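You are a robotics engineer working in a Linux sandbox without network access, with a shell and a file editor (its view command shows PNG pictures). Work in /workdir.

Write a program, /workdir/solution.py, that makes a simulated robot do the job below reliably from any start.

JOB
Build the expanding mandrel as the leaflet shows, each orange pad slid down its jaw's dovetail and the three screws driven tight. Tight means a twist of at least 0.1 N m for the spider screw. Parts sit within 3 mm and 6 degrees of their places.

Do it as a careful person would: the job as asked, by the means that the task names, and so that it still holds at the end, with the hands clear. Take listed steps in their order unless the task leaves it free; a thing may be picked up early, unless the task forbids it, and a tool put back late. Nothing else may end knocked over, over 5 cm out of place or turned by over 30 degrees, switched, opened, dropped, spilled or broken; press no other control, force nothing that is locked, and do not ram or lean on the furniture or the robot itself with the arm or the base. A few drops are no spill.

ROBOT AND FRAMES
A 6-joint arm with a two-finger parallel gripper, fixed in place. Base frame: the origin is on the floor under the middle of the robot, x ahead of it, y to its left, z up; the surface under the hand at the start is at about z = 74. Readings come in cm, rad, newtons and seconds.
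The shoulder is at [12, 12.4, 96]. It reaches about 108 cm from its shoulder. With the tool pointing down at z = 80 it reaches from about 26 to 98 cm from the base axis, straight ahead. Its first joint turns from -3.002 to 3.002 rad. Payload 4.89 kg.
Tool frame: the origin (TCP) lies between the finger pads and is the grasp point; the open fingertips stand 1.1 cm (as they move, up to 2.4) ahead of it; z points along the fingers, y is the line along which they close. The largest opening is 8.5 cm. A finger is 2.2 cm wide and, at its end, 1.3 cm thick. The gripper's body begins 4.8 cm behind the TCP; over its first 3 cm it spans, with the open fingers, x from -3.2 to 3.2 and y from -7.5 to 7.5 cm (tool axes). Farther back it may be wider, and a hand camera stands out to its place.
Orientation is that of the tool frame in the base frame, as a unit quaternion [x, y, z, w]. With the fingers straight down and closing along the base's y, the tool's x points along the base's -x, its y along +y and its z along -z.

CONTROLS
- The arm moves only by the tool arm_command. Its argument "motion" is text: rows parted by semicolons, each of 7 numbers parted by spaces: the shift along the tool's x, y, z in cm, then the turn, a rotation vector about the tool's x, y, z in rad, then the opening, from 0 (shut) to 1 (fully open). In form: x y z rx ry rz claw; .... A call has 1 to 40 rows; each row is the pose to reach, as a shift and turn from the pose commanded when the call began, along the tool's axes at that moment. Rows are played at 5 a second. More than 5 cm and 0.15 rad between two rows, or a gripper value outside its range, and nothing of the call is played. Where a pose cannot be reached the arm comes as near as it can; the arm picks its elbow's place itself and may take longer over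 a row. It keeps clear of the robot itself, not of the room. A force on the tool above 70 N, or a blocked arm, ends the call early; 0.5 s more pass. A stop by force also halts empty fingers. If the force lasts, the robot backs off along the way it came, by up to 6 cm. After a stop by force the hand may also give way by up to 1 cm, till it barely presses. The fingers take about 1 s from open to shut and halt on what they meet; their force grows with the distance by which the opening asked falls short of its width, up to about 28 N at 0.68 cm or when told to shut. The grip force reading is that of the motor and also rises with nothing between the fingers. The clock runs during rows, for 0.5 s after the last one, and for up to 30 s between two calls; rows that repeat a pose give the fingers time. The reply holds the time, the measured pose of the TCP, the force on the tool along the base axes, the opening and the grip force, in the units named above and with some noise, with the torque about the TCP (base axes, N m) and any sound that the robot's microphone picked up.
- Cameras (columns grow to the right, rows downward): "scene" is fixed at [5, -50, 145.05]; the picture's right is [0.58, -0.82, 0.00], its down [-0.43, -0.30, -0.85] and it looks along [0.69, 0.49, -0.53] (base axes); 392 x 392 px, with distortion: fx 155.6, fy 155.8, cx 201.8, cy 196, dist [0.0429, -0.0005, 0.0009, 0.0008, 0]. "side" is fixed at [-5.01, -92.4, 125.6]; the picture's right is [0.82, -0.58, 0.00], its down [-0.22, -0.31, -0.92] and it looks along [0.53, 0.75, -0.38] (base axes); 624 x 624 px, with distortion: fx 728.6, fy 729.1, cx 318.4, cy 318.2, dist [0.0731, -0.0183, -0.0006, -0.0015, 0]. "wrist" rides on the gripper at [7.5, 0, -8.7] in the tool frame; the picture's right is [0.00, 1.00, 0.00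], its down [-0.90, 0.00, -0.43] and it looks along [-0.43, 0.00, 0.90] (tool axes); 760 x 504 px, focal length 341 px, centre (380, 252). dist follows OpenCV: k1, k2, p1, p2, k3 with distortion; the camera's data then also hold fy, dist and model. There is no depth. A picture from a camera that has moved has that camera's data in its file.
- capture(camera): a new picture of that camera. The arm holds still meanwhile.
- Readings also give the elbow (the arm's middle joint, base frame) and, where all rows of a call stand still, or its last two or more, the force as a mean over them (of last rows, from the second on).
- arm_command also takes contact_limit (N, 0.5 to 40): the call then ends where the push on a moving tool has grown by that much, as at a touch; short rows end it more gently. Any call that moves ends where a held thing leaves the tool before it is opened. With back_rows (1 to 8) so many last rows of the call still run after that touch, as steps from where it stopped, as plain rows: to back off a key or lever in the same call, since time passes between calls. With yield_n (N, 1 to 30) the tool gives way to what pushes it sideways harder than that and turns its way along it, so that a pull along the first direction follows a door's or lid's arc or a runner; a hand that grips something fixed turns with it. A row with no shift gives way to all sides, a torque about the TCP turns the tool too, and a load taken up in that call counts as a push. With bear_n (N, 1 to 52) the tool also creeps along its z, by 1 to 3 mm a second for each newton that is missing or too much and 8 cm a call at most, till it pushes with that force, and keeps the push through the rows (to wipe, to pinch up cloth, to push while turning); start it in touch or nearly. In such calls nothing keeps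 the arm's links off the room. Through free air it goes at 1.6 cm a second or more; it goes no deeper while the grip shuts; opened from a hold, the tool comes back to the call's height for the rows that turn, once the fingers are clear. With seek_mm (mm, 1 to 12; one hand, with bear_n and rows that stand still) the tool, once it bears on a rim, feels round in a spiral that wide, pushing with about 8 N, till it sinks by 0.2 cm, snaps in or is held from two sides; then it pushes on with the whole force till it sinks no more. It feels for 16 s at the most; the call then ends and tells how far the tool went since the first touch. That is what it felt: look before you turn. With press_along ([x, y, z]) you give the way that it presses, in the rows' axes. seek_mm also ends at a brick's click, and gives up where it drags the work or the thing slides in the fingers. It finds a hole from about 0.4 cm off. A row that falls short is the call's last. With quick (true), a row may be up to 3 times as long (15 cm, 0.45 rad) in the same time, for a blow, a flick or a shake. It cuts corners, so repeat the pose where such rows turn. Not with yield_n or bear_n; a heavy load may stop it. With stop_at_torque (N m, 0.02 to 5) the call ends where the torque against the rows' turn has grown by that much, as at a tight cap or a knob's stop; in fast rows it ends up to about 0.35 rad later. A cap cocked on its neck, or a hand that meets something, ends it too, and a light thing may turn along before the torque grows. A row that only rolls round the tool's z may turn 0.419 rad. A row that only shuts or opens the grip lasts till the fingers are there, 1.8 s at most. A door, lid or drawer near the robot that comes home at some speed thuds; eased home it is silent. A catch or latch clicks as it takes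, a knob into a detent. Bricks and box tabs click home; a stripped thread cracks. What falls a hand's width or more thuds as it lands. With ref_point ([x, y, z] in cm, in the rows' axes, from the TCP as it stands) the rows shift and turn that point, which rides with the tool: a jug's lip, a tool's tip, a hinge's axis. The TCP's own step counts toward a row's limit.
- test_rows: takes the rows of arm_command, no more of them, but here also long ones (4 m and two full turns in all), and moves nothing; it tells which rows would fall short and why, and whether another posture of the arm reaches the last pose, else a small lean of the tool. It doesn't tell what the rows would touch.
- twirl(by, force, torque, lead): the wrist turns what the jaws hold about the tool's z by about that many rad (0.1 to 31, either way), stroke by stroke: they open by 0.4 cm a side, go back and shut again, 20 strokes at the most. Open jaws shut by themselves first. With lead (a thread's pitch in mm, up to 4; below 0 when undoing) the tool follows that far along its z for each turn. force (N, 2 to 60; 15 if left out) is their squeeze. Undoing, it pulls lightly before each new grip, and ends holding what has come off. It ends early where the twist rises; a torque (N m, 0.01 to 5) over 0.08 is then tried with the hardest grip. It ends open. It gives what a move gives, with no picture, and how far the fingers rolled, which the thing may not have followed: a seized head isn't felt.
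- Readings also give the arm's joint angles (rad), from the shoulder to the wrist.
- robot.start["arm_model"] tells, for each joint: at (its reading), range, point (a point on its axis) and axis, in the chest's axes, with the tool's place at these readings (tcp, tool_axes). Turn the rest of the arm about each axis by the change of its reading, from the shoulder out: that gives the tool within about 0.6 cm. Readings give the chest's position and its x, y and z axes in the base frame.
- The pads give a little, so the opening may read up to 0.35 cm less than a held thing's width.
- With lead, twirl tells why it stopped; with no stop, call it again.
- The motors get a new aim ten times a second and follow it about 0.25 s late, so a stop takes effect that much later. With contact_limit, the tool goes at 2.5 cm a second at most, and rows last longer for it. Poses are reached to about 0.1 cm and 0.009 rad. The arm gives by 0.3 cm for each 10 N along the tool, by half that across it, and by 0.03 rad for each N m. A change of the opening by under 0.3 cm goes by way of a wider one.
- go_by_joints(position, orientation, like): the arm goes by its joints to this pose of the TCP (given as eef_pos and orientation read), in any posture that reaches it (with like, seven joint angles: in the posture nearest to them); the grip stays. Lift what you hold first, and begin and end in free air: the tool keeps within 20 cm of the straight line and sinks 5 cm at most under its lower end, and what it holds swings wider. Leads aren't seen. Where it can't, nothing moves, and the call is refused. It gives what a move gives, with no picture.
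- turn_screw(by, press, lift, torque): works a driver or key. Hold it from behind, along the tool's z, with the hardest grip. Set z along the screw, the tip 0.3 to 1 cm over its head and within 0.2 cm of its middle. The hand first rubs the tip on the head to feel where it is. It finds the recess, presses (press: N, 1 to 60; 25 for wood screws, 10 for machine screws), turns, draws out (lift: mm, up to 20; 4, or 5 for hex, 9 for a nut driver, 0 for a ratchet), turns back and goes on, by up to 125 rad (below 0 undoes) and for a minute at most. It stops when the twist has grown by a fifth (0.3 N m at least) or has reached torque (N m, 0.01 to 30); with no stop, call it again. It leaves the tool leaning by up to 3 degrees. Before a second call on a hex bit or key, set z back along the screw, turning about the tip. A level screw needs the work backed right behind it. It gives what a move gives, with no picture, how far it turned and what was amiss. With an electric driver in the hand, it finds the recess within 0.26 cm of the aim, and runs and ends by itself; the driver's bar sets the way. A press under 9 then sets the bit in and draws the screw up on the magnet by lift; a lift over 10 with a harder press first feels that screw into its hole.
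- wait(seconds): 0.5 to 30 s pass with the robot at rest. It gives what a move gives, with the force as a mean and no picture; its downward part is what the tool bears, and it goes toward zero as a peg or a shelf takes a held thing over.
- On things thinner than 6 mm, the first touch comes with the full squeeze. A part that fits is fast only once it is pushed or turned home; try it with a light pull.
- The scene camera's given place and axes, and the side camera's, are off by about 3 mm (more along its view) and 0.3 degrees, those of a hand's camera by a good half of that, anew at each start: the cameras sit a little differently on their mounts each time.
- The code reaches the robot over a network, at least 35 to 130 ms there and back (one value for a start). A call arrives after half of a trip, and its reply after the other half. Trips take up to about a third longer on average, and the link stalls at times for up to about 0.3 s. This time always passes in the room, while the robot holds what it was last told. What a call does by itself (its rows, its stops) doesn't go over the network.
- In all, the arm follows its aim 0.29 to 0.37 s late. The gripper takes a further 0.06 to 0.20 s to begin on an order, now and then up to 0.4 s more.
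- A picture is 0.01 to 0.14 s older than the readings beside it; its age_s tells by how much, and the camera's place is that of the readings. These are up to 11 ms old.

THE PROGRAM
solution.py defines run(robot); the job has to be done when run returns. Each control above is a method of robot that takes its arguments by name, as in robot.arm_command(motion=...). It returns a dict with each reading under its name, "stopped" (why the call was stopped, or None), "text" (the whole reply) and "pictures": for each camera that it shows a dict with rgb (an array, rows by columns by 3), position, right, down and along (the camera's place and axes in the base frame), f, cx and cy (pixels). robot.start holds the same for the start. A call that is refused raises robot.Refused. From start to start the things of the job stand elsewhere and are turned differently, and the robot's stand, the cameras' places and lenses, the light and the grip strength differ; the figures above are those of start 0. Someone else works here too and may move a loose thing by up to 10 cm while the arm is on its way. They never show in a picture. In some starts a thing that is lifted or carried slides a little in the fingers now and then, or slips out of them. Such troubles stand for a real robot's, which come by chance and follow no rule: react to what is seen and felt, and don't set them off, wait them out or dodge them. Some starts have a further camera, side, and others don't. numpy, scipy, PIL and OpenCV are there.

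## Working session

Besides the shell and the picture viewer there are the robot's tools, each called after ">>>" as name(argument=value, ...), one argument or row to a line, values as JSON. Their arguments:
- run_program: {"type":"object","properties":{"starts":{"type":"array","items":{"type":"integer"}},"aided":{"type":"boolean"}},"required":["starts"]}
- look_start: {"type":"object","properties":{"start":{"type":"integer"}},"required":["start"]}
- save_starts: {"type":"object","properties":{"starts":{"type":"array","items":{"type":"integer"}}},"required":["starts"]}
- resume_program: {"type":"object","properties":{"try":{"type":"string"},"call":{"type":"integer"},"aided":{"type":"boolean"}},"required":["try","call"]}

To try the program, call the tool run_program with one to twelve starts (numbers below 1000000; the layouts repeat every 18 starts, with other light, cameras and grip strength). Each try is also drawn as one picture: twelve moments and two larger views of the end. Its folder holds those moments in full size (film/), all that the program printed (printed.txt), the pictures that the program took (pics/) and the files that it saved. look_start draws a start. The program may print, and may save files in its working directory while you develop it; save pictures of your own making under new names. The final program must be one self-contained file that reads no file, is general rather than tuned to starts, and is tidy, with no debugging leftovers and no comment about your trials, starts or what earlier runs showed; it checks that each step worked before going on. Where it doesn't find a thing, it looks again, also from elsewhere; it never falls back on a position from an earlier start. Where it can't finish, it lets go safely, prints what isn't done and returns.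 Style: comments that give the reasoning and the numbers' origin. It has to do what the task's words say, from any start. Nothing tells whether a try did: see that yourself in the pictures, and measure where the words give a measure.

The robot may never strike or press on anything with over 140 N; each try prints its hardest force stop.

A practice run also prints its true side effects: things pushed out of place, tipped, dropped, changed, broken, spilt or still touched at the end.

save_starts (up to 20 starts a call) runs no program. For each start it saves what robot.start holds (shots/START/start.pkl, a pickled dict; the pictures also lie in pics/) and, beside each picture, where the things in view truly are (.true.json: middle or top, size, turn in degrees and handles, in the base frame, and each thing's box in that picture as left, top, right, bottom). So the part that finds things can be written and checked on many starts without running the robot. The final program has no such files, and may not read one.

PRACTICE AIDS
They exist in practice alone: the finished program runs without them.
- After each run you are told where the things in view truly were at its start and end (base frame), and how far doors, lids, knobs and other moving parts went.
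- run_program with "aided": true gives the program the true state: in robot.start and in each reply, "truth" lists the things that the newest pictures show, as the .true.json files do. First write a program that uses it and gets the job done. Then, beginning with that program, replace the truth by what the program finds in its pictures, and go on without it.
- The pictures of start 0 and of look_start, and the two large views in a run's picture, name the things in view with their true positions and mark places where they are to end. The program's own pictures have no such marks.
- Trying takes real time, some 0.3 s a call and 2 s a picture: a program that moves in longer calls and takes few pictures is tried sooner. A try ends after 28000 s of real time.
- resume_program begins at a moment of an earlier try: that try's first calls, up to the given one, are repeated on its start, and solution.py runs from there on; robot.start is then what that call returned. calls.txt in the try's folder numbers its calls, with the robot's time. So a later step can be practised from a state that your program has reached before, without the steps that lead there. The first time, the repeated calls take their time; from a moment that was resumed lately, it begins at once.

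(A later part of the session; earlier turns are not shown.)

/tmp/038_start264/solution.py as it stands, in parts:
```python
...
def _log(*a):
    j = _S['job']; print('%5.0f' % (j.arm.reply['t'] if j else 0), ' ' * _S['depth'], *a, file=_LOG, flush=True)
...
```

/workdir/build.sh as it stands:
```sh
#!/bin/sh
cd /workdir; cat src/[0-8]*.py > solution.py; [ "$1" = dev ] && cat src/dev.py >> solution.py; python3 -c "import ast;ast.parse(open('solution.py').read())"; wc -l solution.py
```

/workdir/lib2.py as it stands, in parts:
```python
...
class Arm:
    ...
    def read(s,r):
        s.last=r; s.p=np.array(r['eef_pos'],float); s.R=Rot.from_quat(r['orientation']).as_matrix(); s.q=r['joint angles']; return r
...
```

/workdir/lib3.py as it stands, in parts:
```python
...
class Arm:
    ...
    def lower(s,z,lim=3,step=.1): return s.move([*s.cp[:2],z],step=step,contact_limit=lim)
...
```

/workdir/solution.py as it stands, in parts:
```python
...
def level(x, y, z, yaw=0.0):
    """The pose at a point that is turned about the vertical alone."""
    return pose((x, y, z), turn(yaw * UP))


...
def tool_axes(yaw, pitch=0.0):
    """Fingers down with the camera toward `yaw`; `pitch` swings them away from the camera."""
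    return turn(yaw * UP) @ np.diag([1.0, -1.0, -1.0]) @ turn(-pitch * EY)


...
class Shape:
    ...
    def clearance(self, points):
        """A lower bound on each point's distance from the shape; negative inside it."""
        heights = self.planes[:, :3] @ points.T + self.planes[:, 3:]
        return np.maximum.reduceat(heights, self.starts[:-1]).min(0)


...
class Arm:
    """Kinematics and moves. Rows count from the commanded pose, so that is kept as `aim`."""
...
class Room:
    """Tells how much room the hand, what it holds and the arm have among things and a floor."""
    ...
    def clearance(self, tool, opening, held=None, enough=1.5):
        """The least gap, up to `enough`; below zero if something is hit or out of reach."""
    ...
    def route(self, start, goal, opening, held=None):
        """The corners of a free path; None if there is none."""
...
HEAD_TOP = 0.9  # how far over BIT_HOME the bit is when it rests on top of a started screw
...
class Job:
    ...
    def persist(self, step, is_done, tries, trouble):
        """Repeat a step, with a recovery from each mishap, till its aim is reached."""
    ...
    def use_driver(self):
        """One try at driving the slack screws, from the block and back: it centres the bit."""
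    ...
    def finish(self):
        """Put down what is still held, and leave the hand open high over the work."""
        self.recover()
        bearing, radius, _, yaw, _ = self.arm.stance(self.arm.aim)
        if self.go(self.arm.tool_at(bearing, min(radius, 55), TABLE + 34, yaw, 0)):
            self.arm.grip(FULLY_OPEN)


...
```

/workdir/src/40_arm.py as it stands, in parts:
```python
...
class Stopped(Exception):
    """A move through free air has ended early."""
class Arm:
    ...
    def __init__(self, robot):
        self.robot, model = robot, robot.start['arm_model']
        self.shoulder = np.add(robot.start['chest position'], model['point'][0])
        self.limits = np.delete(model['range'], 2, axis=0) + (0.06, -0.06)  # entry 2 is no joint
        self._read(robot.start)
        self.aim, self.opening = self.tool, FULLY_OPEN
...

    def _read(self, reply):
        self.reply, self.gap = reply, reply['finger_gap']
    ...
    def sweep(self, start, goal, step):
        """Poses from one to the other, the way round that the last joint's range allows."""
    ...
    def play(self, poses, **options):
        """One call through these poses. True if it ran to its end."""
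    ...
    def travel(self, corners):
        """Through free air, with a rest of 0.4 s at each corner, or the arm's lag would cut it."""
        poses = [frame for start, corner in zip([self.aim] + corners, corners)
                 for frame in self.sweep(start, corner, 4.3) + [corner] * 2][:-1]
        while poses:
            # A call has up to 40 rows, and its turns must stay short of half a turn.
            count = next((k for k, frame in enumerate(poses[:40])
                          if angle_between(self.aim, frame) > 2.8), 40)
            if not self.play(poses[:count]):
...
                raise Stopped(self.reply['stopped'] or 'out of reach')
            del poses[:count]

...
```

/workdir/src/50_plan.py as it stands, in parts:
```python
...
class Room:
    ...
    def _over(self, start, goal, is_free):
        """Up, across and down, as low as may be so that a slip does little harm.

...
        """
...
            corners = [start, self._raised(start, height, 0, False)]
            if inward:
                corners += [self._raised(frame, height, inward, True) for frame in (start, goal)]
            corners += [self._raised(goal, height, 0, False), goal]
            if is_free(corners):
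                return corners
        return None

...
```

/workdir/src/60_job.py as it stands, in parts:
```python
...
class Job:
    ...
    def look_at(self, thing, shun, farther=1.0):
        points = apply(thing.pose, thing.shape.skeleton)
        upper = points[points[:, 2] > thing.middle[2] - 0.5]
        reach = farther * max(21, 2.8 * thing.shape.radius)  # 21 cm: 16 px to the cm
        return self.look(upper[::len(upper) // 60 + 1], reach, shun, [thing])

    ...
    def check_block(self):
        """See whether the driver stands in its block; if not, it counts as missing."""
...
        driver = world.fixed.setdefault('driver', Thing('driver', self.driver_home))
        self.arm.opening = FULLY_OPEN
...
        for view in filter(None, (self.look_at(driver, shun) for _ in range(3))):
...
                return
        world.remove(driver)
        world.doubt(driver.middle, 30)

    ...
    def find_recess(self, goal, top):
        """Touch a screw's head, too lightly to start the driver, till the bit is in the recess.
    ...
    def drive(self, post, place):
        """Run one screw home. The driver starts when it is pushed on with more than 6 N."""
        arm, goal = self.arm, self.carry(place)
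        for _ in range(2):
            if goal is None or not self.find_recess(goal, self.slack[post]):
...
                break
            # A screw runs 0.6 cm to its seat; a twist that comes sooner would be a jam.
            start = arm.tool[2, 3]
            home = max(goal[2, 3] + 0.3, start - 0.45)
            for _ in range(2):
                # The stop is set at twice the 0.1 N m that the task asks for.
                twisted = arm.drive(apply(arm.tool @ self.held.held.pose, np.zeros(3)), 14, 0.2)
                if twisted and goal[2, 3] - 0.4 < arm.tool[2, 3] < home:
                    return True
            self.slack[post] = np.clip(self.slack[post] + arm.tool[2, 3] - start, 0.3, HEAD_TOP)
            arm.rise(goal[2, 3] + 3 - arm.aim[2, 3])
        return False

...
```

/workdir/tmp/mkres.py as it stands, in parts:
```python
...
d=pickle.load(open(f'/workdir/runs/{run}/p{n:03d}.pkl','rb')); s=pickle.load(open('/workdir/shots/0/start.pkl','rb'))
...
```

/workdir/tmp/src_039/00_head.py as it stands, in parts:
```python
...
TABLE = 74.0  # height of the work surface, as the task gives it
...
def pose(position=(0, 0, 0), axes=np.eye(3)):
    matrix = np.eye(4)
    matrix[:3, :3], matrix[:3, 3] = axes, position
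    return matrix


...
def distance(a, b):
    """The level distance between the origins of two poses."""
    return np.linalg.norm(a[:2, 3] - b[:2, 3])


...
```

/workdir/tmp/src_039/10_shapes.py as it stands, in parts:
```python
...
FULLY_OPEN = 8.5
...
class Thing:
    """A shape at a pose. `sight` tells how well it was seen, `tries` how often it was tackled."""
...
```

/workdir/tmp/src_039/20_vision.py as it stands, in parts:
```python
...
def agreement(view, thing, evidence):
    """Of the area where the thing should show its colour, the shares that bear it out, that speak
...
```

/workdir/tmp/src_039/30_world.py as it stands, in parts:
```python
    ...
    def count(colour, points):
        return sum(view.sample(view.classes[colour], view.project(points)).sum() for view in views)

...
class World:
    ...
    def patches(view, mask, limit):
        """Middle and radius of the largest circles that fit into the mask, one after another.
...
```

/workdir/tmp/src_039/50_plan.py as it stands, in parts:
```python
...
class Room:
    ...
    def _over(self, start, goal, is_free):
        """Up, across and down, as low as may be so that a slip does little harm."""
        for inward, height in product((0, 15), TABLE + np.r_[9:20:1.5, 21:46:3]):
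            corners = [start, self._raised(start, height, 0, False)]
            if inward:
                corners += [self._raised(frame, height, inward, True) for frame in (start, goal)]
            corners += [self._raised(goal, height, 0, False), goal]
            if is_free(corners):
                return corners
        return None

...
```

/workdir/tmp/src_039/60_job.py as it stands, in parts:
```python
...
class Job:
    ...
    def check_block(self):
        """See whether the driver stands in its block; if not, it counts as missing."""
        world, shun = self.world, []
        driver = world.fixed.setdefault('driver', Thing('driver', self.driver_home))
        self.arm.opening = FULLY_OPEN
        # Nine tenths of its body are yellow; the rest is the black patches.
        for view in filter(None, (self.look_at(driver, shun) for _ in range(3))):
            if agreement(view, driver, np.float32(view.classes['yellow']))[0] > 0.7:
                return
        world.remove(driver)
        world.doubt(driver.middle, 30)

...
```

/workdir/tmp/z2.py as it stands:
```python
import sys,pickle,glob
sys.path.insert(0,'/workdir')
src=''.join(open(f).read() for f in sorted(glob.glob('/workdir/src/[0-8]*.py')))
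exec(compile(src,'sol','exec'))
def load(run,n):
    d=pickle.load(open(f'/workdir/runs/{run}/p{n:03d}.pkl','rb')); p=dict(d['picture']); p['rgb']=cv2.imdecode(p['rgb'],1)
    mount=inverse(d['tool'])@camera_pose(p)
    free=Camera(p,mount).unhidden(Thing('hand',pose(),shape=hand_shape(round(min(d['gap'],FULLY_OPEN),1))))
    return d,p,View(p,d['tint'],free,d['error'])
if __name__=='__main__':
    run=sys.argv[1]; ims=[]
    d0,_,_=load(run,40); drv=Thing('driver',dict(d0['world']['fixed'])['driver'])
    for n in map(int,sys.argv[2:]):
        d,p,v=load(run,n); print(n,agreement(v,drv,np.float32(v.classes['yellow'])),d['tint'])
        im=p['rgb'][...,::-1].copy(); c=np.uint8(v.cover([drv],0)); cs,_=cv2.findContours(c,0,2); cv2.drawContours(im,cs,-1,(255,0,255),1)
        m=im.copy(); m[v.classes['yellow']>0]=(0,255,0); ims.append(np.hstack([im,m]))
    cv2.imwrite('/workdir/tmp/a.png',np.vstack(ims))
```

```bash
cd /workdir && python3 - <<'E'
def sub(f,a,b):
    s=open(f).read(); assert s.count(a)==1,(f,a,s.count(a)); open(f,'w').write(s.replace(a,b))
sub('src/60_job.py',"""        world, shun = self.world, []
        driver = world.fixed.setdefault('driver', Thing('driver', self.driver_home))
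        self.arm.opening = FULLY_OPEN
        # Nine tenths of its body are yellow; the rest is the black patches.
        for view in filter(None, (self.look_at(driver, shun) for _ in range(3))):
            if agreement(view, driver, np.float32(view.classes['yellow']))[0] > 0.7:
                return
""","""        world, shun, shares = self.world, [], []
        driver = world.fixed.setdefault('driver', Thing('driver', self.driver_home))
        self.arm.opening = FULLY_OPEN
        # Black patches and glare leave only half of its body yellow at worst. One that lies
        # behind the block may fill as much of that outline, but not from two sides.
        for view in filter(None, (self.look_at(driver, shun) for _ in range(3))):
            shares.append(agreement(view, driver, np.float32(view.classes['yellow']))[0])
            if shares[-1] > 0.7 or sum(share > 0.35 for share in shares) > 1:
                return
""")
sub('src/40_arm.py',"""        self.aim, self.opening = self.tool, FULLY_OPEN

""","""        self.aim, self.opening = self.tool, FULLY_OPEN
        self.knocks = []  # where the TCP was when something unseen stopped a travel

""")
sub('src/40_arm.py',"""            if not self.play(poses[:count]):
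                raise Stopped(self.reply['stopped'] or 'out of reach')
""","""            if not self.play(poses[:count]):
                if 'passed its limit' in (self.reply['stopped'] or ''):
                    self.knocks.append(self.tool[:3, 3])
                raise Stopped(self.reply['stopped'] or 'out of reach')
""")
sub('src/50_plan.py',"""        \"\"\"Up, across and down, as low as may be so that a slip does little harm.\"\"\"
        for inward, height in product((0, 15), TABLE + np.r_[9:20:1.5, 21:46:3]):
""","""        \"\"\"Up, across and down, as low as may be so that a slip does little harm.

        Within a hand's width of a knock, a way that is 10 cm higher than that comes first.
        \"\"\"
        track = self.arm.sweep(start, goal, 4.3)
        lowest = max((knock[2] + 10 for knock in self.arm.knocks
                      if any(distance(pose(knock), frame) < 15 for frame in track)), default=0)
        ways = product((0, 15), TABLE + np.r_[9:20:1.5, 21:46:3])
        for inward, height in sorted(ways, key=lambda way: way[1] < lowest):
""")
sub('src/60_job.py',"""            if goal is None or not self.find_recess(goal, self.slack[post]):
                break
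""","""            if goal is None or not self.find_recess(goal, self.slack[post]):
                # A screw that has missed its thread sinks to its head, so next time it is sought
                # lower. Once the bit has been pressed in, its magnet draws the screw up again.
                self.slack[post] = max(self.slack[post] - 0.3, 0.3)
                break
""")
E
grep -n "^def distance" -A4 src/*.py; grep -n "^def pose" -A6 src/*.py; sed -n 1,14p src/40_arm.py
```

```text
src/00_head.py:77:def distance(a, b):
src/00_head.py-78-    """The level distance between the origins of two poses."""
src/00_head.py-79-    return np.linalg.norm(a[:2, 3] - b[:2, 3])
src/00_head.py-80-
src/00_head.py-81-
src/00_head.py:49:def pose(position=(0, 0, 0), axes=np.eye(3)):
src/00_head.py-50-    matrix = np.eye(4)
src/00_head.py-51-    matrix[:3, :3], matrix[:3, 3] = axes, position
src/00_head.py-52-    return matrix
src/00_head.py-53-
src/00_head.py-54-
src/00_head.py-55-def level(x, y, z, yaw=0.0):
# ---------------------------------------------------------------------------------------------
# The arm
# ---------------------------------------------------------------------------------------------

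# Link lengths, as robot.start['arm_model'] gives them.
UPPER_ARM, FOREARM, SIDESTEP, WRIST_LINK, TOOL_LENGTH = 42.5, 39.22, 13.33, 10.0, 24.2
TOUCH = 3.0  # a push that is well over the sensor's noise and doesn't shift a part in the fingers


class Stopped(Exception):
    """A move through free air has ended early."""


class Arm:
```

>>> save_starts(
  starts=[1028],
)

```text
shots/1028: start.pkl, pics/000_scene.true.json, pics/000_wrist.true.json, pics/000_side.true.json
```

```bash
cd /workdir && cat tmp/mkres.py; grep -h "stop .*passed its limit" runs/0[23]*/log.txt | cut -c1-120 | head
```

```text
"""mkres.py RUN PIC test.py : solution.py = dev build + world of that picture + test(job, robot)"""
import sys,pickle,base64,subprocess,zlib
run,n,test=sys.argv[1],int(sys.argv[2]),sys.argv[3]
subprocess.run(['/workdir/build.sh','dev'])
d=pickle.load(open(f'/workdir/runs/{run}/p{n:03d}.pkl','rb')); s=pickle.load(open('/workdir/shots/0/start.pkl','rb'))
st={k:d[k] for k in('error','tint','world','gap')}; st['arm_model']=s['arm_model']
calls=[l.split()[0] for l in open(f'/workdir/runs/{run}/calls.txt') if 'capture' in l]; print('resume at call',calls[n-1])
open('/workdir/solution.py','a').write(f'''
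import base64 as _b, zlib as _z
_ST=_pk.loads(_z.decompress(_b.b64decode({base64.b64encode(zlib.compress(pickle.dumps(st)))!r})))
def run(robot):
    robot.start.setdefault('arm_model',_ST['arm_model'])
    j=Job(robot); j.mount_error,j.tint=_ST['error'],_ST['tint']; s,w=_ST['world'],j.world; j.arm.opening=min(_ST['gap'],8.5)
    w.fixed={{k:Thing(k,p) for k,p in s['fixed']}}; w.fitted=[Thing(k,p) for k,p in s['fitted']]
    for k,p,r,si in s['loose']: t=Thing(k,p); t.sight=si; w.loose.append(t)
    w.bare=np.unpackbits(s['bare'])[:261*261].reshape(261,261)>0; w.map_bench(j.view(j.lens)); w.sight[:]=12
    try: test(j,robot)
    except Exception: _log(_tb.format_exc()); print(_tb.format_exc()[-500:])
    _log('end',*map(_fmt,w.fixed.values())); _LOG.close()
'''+open(test).read())
 1216    stop [12.86 69.92 86.13] goal [12.9  70.03 85.58] [0.7, 0.3, 0.2] gap 1.12 stopped in row 10: the force on the 
```

```bash
cd /workdir && sed -i "s/w.map_bench(j.view(j.lens))/w.map_bench(View(j.lens,j.tint,j.free_pixels(j.arm.gap),j.mount_error))/; s#shots/0/start.pkl#shots/1028/start.pkl#" tmp/mkres.py && cat > tmp/z6.py <<'E'
def test(j, robot):
    j.slack = {k: HEAD_TOP for k in (1, 0, 2)}
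    j.driver_home = j.world.fixed['driver'].pose
    _log('fitted', [t.kind for t in j.world.fitted], [t.kind for t in j.world.loose])
    def step():
        _log('round', str(j.slack)); j.use_driver()
    try: j.persist(step, lambda: not j.slack and 'driver' in j.world.fixed, 7, 'not driven')
    finally: print(j.slack)
    j.finish()
E
python3 tmp/mkres.py 040_start1028 82 tmp/z6.py; python3 -c "import ast;ast.parse(open('solution.py').read())"; sed -n '574,576p' runs/039_start1028/calls.txt
cat > tmp/z7.py <<'E'
exec(open('/workdir/tmp/z2.py').read().split("if __name__")[0])
s=pickle.load(open('/workdir/shots/1028/start.pkl','rb'))
class R: start=s
arm=Arm(R); d,p,v=load('040_start1041',94)
things=[Thing(k,p) for k,p in d['world']['fixed']]+[Thing(k,p) for k,p in d['world']['fitted']]
print([t.kind for t in things][:5])
room=Room(arm,things,TABLE+4.3); start=pose((94.75,26.9,95.86),d['tool'][:3,:3]); goal=pose((61.8,67.16,97.24),tool_axes(-2.0))
drv=Thing('driver',level(95.88,24.35,74.5,np.pi/4))
for kn in ([],[np.array([94.75,26.9,95.86])]):
    arm.knocks=kn; r=room.route(start,goal,8.5); print([c[:3,3].round(1) for c in r], [round(min(Room(arm,[drv]).clearance(f,8.5) for f in arm.sweep(a,b,1)),1) for a,b in zip([start]+r,r)])
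E
python3 tmp/z7.py
```

```text
2460 solution.py
resume at call 583
574 1182.5 s arm_command
575 1182.6 s capture
576 1186.2 s arm_command
['base', 'holder', 'leaflet', 'wall', 'spring']
[array([61.8, 67.2, 97.2])] [np.float64(-1.6)]
[array([ 94.7,  26.9, 107. ]), array([ 59.2,  64.1, 107. ]), array([61.8, 67.2, 97.2])] [np.float64(-0.8), 1.5, 1.5]
```

>>> resume_program(
  try="039_start1028",
  call=575,
  aided=true,
)

```text
start 1028: the program ran to its end; ended at 1809 s after 291 calls; force stops 0; side effects: none; picture: runs/042_start1028/film.png
truly, at the start (base frame, cm): mandrel jaw middle [62.5, 21.8, 76.1], turned 105.0 degrees; orange rubber pad middle [33.5, 54.4, 75.7], turned -152.0 degrees; mandrel jaw middle [89.1, 20.4, 76.1], turned 167.0 degrees; orange rubber pad middle [40.3, 45.1, 75.7], turned -142.0 degrees; mandrel jaw middle [80.1, 21.2, 76.1], turned 153.0 degrees; orange rubber pad middle [51.6, 51.0, 75.7], turned -18.0 degrees; mandrel jaw middle [80.7, 27.9, 76.1], turned 37.0 degrees; orange rubber pad middle [56.4, 62.7, 75.7], turned -98.0 degrees; mandrel jaw middle [82.3, 14.1, 76.1], turned -75.0 degrees; orange rubber pad middle [53.7, 28.8, 75.7], turned -88.0 degrees; mandrel jaw middle [103.2, 14.9, 76.1], turned -144.0 degrees; orange rubber pad middle [46.6, 55.4, 75.7], turned 170.0 degrees; green return spring middle [69.2, 49.9, 74.9], turned -40.0 degrees; white spreader cone middle [60.9, 47.4, 76.0], turned -179.0 degrees; blue retaining spider middle [56.5, 79.1, 74.9], turned -164.0 degrees; spider screw middle [70.2, 67.3, 74.9], turned -165.0 degrees
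truly, at the end (base frame, cm): mandrel jaw middle [61.1, 38.4, 78.9], turned 135.0 degrees; orange rubber pad middle [32.7, 56.0, 75.7], turned -153.0 degrees; mandrel jaw middle [88.3, 14.6, 76.1], turned 151.0 degrees; orange rubber pad middle [40.3, 45.1, 75.7], turned -142.0 degrees; mandrel jaw middle [71.6, 35.4, 78.7], turned 15.0 degrees; orange rubber pad middle [71.4, 40.7, 78.7], turned 64.0 degrees; mandrel jaw middle [69.2, 39.0, 78.6], turned 64.0 degrees; orange rubber pad middle [56.4, 62.7, 75.7], turned -98.0 degrees; mandrel jaw middle [82.2, 14.1, 76.1], turned -75.0 degrees; orange rubber pad middle [49.0, 39.1, 75.7], turned -90.0 degrees; mandrel jaw middle [103.2, 14.9, 76.1], turned -144.0 degrees; orange rubber pad middle [46.6, 55.4, 75.7], turned 170.0 degrees; green return spring middle [65.5, 33.6, 77.5], turned -44.0 degrees; white spreader cone middle [60.1, 47.6, 76.0], turned -179.0 degrees; blue retaining spider middle [56.5, 79.1, 74.9], turned -164.0 degrees; spider screw middle [63.6, 40.5, 82.6], turned 177.0 degrees
{}
```

```bash
cd /workdir && cp tmp/solution_039.py solution.py; grep -E "round|tip|drive|drove|recess|recover|check_block|fitted|try_part|pic " runs/042_start1028/log.txt | sed 's/stopped in row \([0-9]*\): the \(.\{12\}\).*/row \1 \2/; s/axis.*rows 29//' | cut -c1-150
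```

```text
 1161  fitted ['spring', 'jaw', 'jaw', 'jaw', 'jaw', 'jaw', 'jaw', 'pad', 'pad', 'pad', 'pad', 'pad', 'pad', 'cone', 'spider', 'screw', 'screw', 'scre
 1161  round {1: 0.9, 0: 0.9, 2: 0.9}
 1161  plan <driver [90.8  29.46 74.5 ] y45.3 r0 s0> Plan(driver cost0.4 open5.5 pitch0.2) 0.5s
 1177  < take Plan(driver cost0.4 open5.5 pitch0.2) = True
 1177  > drive 1 [72.09 31.86 83.1 ]
 1197   < find_recess [ 71.96  31.74 102.36] 0.90 = False
 1197  < drive = False
 1218     tip [90.85 29.47 74.54] axis [-0.2   0.03] yaw [-2.35  0.2 ] rows 5 [('spider screw', [70.2, 67.3, 74.9], 0)]
 1224  > check_block
 1226   pic 1 [ 84.03  22.   108.83] [-2.35  0.35]
 1226  < check_block = None
 1226  round {0: 0.9, 2: 0.9, 1: 0.6000000000000001}
 1226  > try_part screw
 1226  < try_part = None
 1226  > try_part screw
 1228    pic 2 [78.93 20.27 97.21] [-2.35  0.  ]
 1238    pic 3 [75.45 16.21 86.79] [-2.35  0.  ]
 1241     pic 4 [74.69 15.64 82.16] [-2.35  0.  ]
 1274     pic 5 [72.61 32.53 94.98] [-2.21 -0.  ]
 1274  < try_part = None
 1274  plan <driver [90.8  29.46 74.5 ] y45.3 r0 s0> Plan(driver cost0.4 open5.5 pitch0.2) 0.4s
 1287  < take Plan(driver cost0.4 open5.5 pitch0.2) = True
 1287  > drive 0 [60.37 28.74 83.1 ]
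 1306   < find_recess [ 60.22  28.59 102.5 ] 0.90 = False
 1306  < drive = False
 1324     tip [90.81 29.49 79.85] axis [-0.02 -0.37] yaw [-2.35  0.2 ] rows 40 [('spider screw', [70.2, 67.3, 74.9], 0)]
 1346  > check_block
 1348   pic 6 [ 83.99  22.2  109.06] [-2.35  0.35]
 1348  < check_block = None
 1348  round {2: 0.9, 1: 0.6000000000000001, 0: 0.6000000000000001}
 1348  > try_part screw
 1348  < try_part = None
 1348  > try_part screw
 1351    pic 7 [74.58 20.86 97.45] [-2.35  0.  ]
 1361    pic 8 [51.81 47.18 87.01] [-2.35  0.  ]
 1373     pic 9 [51.32 46.37 82.54] [-2.35 -0.  ]
 1404     pic 10 [61.32 29.07 95.26] [-2.64  0.  ]
 1404  < try_part = None
 1404  plan <driver [90.8  29.46 74.5 ] y45.3 r0 s0> Plan(driver cost0.4 open5.5 pitch0.2) 0.3s
 1418  < take Plan(driver cost0.4 open5.5 pitch0.2) = True
 1418  > drive 2 [63.52 40.45 83.1 ]
 1442   < find_recess [ 63.42  40.34 102.4 ] 0.90 = False
 1442  < drive = False
 1457     tip [90.79 29.46 80.71] axis [-0.22 -0.45] yaw [-2.35  0.2 ] rows 9 [('spider screw', [70.2, 67.3, 74.9], 0)]
 1471     tip [90.86 29.47 75.35] axis [0.51 0.95] yaw [-2.35  0.19] rows 40 [('spider screw', [70.2, 67.3, 74.9], 0)]
 1476  > check_block
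 1478   pic 11 [ 84.13  22.26 108.86] [-2.35  0.34]
 1478  < check_block = None
 1478  round {1: 0.6000000000000001, 0: 0.6000000000000001, 2: 0.6000000000000001}
 1478  > try_part screw
 1478  < try_part = None
 1478  > try_part screw
 1484    pic 12 [81.05 34.09 97.16] [1.31 0.01]
 1496    pic 13 [78.96 33.97 97.23] [ 2.88 -0.  ]
 1503    pic 14 [56.81 55.15 97.19] [ 2.88 -0.  ]
 1512    pic 15 [67.39 67.89 86.02] [2.88 0.34]
 1519     pic 16 [69.89 67.06 81.97] [3.14 0.09]
 1556     pic 17 [64.35 40.1  95.21] [2.8 0. ]
 1556  < try_part = None
 1556  plan <driver [90.8  29.46 74.5 ] y45.3 r0 s0> Plan(driver cost0.5 open5.5 pitch0.2) 0.3s
 1569  < take Plan(driver cost0.5 open5.5 pitch0.2) = True
 1569  > drive 1 [72.09 31.86 83.1 ]
 1586      tip [72.23 31.94 83.81]  [('spider screw', [63.6, 40.5, 83.2], 0)]
 1597      tip [72.23 31.93 83.82]  [('spider screw', [63.6, 40.5, 83.2], 0)]
 1611      tip [72.12 32.28 84.02]  [('spider screw', [63.6, 40.5, 83.2], 0)]
 1622      tip [71.91 31.84 84.02]  [('spider screw', [63.6, 40.5, 83.2], 0)]
 1630      tip [72.13 31.6  84.  ]  [('spider screw', [63.6, 40.5, 83.2], 0)]
 1643      tip [72.03 31.85 84.02]  [('spider screw', [63.6, 40.5, 83.2], 0)]
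 1657      tip [72.23 31.94 83.83]  [('spider screw', [63.6, 40.5, 83.2], 0)]
 1657   < find_recess [ 71.99  31.77 102.38] 0.60 = True
 1663   drove [ 72.27  31.75 102.43] [0.0, -0.5, -2.4] [-0.01, 0.06, 0.05] row 26 torque grew 
 1663  < drive = True
 1663  > drive 0 [60.37 28.74 83.1 ]
 1675      tip [60.47 28.78 83.9 ]  [('spider screw', [63.6, 40.5, 83.2], 0)]
 1689      tip [60.46 28.83 83.82]  [('spider screw', [63.6, 40.5, 83.2], 0)]
 1698      tip [60.5  28.9  83.85]  [('spider screw', [63.6, 40.5, 83.2], 0)]
 1706      tip [60.16 28.73 84.02]  [('spider screw', [63.6, 40.5, 83.2], 0)]
 1720      tip [60.45 28.57 84.03]  [('spider screw', [63.6, 40.5, 83.2], 0)]
 1731      tip [60.46 28.87 83.79]  [('spider screw', [63.6, 40.5, 83.2], 0)]
 1731   < find_recess [ 60.28  28.64 102.38] 0.60 = True
 1736   drove [ 60.18  28.74 102.41] [0.7, 0.7, -0.7] [0.09, -0.15, 0.21] row 24 torque grew 
 1736  < drive = True
 1736  > drive 2 [63.52 40.45 83.1 ]
 1748      tip [63.52 40.38 84.03]  [('spider screw', [63.6, 40.5, 83.2], 0)]
 1762      tip [63.66 40.61 83.86]  [('spider screw', [63.6, 40.5, 83.2], 0)]
 1762   < find_recess [ 63.43  40.35 102.38] 0.60 = True
 1767   drove [ 63.5  40.4 102.5] [-0.7, 1.1, 0.8] [0.17, -0.05, 0.01] row 25 torque grew 
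 1767  < drive = True
 1783     tip [90.89 29.5  80.08] axis [-0.41 -0.04] yaw [-2.35  0.2 ] rows 40 [('spider screw', [63.6, 40.5, 82.6], 0)]
 1797     tip [90.9  29.49 75.42] axis [ 0.13 -0.24] yaw [-2.35  0.2 ] rows 40 [('spider screw', [63.6, 40.5, 82.6], 0)]
 1803  > check_block
 1805   pic 18 [ 84.09  22.19 108.77] [-2.35  0.35]
 1805  < check_block = None
 1805  > recover
 1805  < recover = None
 1809  end <base [65.33 33.68 74.  ] y-135.1 r0 s0> <holder [90.8  29.46 74.  ] y45.3 r0 s0> <leaflet [91.1  55.33 74.  ] y46.4 r0 s0> <wall [91.1  55
```

View /workdir/runs/042_start1028/film.png

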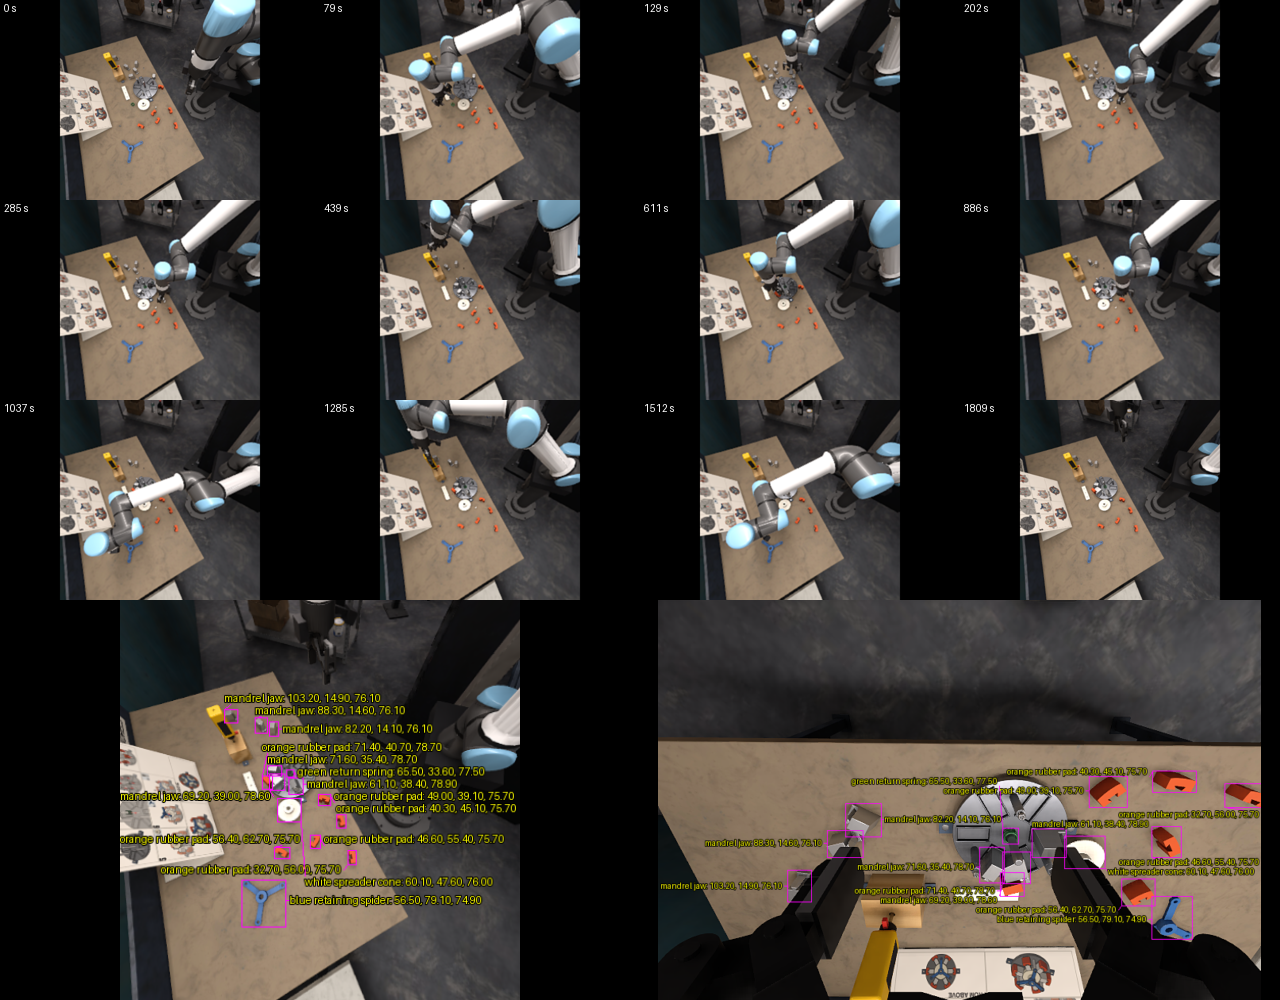

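```bash
cd /workdir && python3 - <<'E'
def sub(f,a,b):
    s=open(f).read(); assert s.count(a)==1,(f,a,s.count(a)); open(f,'w').write(s.replace(a,b))
sub('src/60_job.py',"""                # A screw that has missed its thread sinks to its head, so next time it is sought
                # lower. Once the bit has been pressed in, its magnet draws the screw up again.
""","""                # A screw that misses its thread sinks to its head, which is 0.3 cm high. So next
                # time it is sought lower; the bit's magnet can draw it up again.
""")
E
./build.sh && diff tmp/solution_039.py solution.py; awk 'length>100' solution.py | wc -l; grep -nE "open\(|pickle|_log|truth|import " solution.py; python3 -m pyflakes solution.py 2>/dev/null | head; python3 -c "import solution" && cp solution.py tmp/solution_043.py && rm -rf tmp/src_043 && cp -r src tmp/src_043
```

```text
2370 solution.py
1111a1112
>         self.knocks = []  # where the TCP was when something unseen stopped a travel
1197a1199,1200
>                 if 'passed its limit' in (self.reply['stopped'] or ''):
>                     self.knocks.append(self.tool[:3, 3])
1423,1424c1426,1434
<         """Up, across and down, as low as may be so that a slip does little harm."""
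<         for inward, height in product((0, 15), TABLE + np.r_[9:20:1.5, 21:46:3]):
---
>         """Up, across and down, as low as may be so that a slip does little harm.
> 
>         Within a hand's width of a knock, a way that is 10 cm higher than that comes first.
>         """
>         track = self.arm.sweep(start, goal, 4.3)
>         lowest = max((knock[2] + 10 for knock in self.arm.knocks
>                       if any(distance(pose(knock), frame) < 15 for frame in track)), default=0)
>         ways = product((0, 15), TABLE + np.r_[9:20:1.5, 21:46:3])
>         for inward, height in sorted(ways, key=lambda way: way[1] < lowest):
2204c2214
<         world, shun = self.world, []
---
>         world, shun, shares = self.world, [], []
2207c2217,2218
<         # Nine tenths of its body are yellow; the rest is the black patches.
---
>         # Black patches and glare leave only half of its body yellow at worst. One that lies
>         # behind the block may fill as much of that outline, but not from two sides.
2209c2220,2221
<             if agreement(view, driver, np.float32(view.classes['yellow']))[0] > 0.7:
---
>             shares.append(agreement(view, driver, np.float32(view.classes['yellow']))[0])
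>             if shares[-1] > 0.7 or sum(share > 0.35 for share in shares) > 1:
2291a2304,2306
>                 # A screw that misses its thread sinks to its head, which is 0.3 cm high. So next
>                 # time it is sought lower; the bit's magnet can draw it up again.
>                 self.slack[post] = max(self.slack[post] - 0.3, 0.3)
0
9:import heapq
10:from collections import namedtuple
11:from functools import lru_cache
12:from itertools import product
14:import cv2
15:import numpy as np
16:from scipy.ndimage import gaussian_filter
17:from scipy.spatial import ConvexHull
18:from scipy.spatial.transform import Rotation
```

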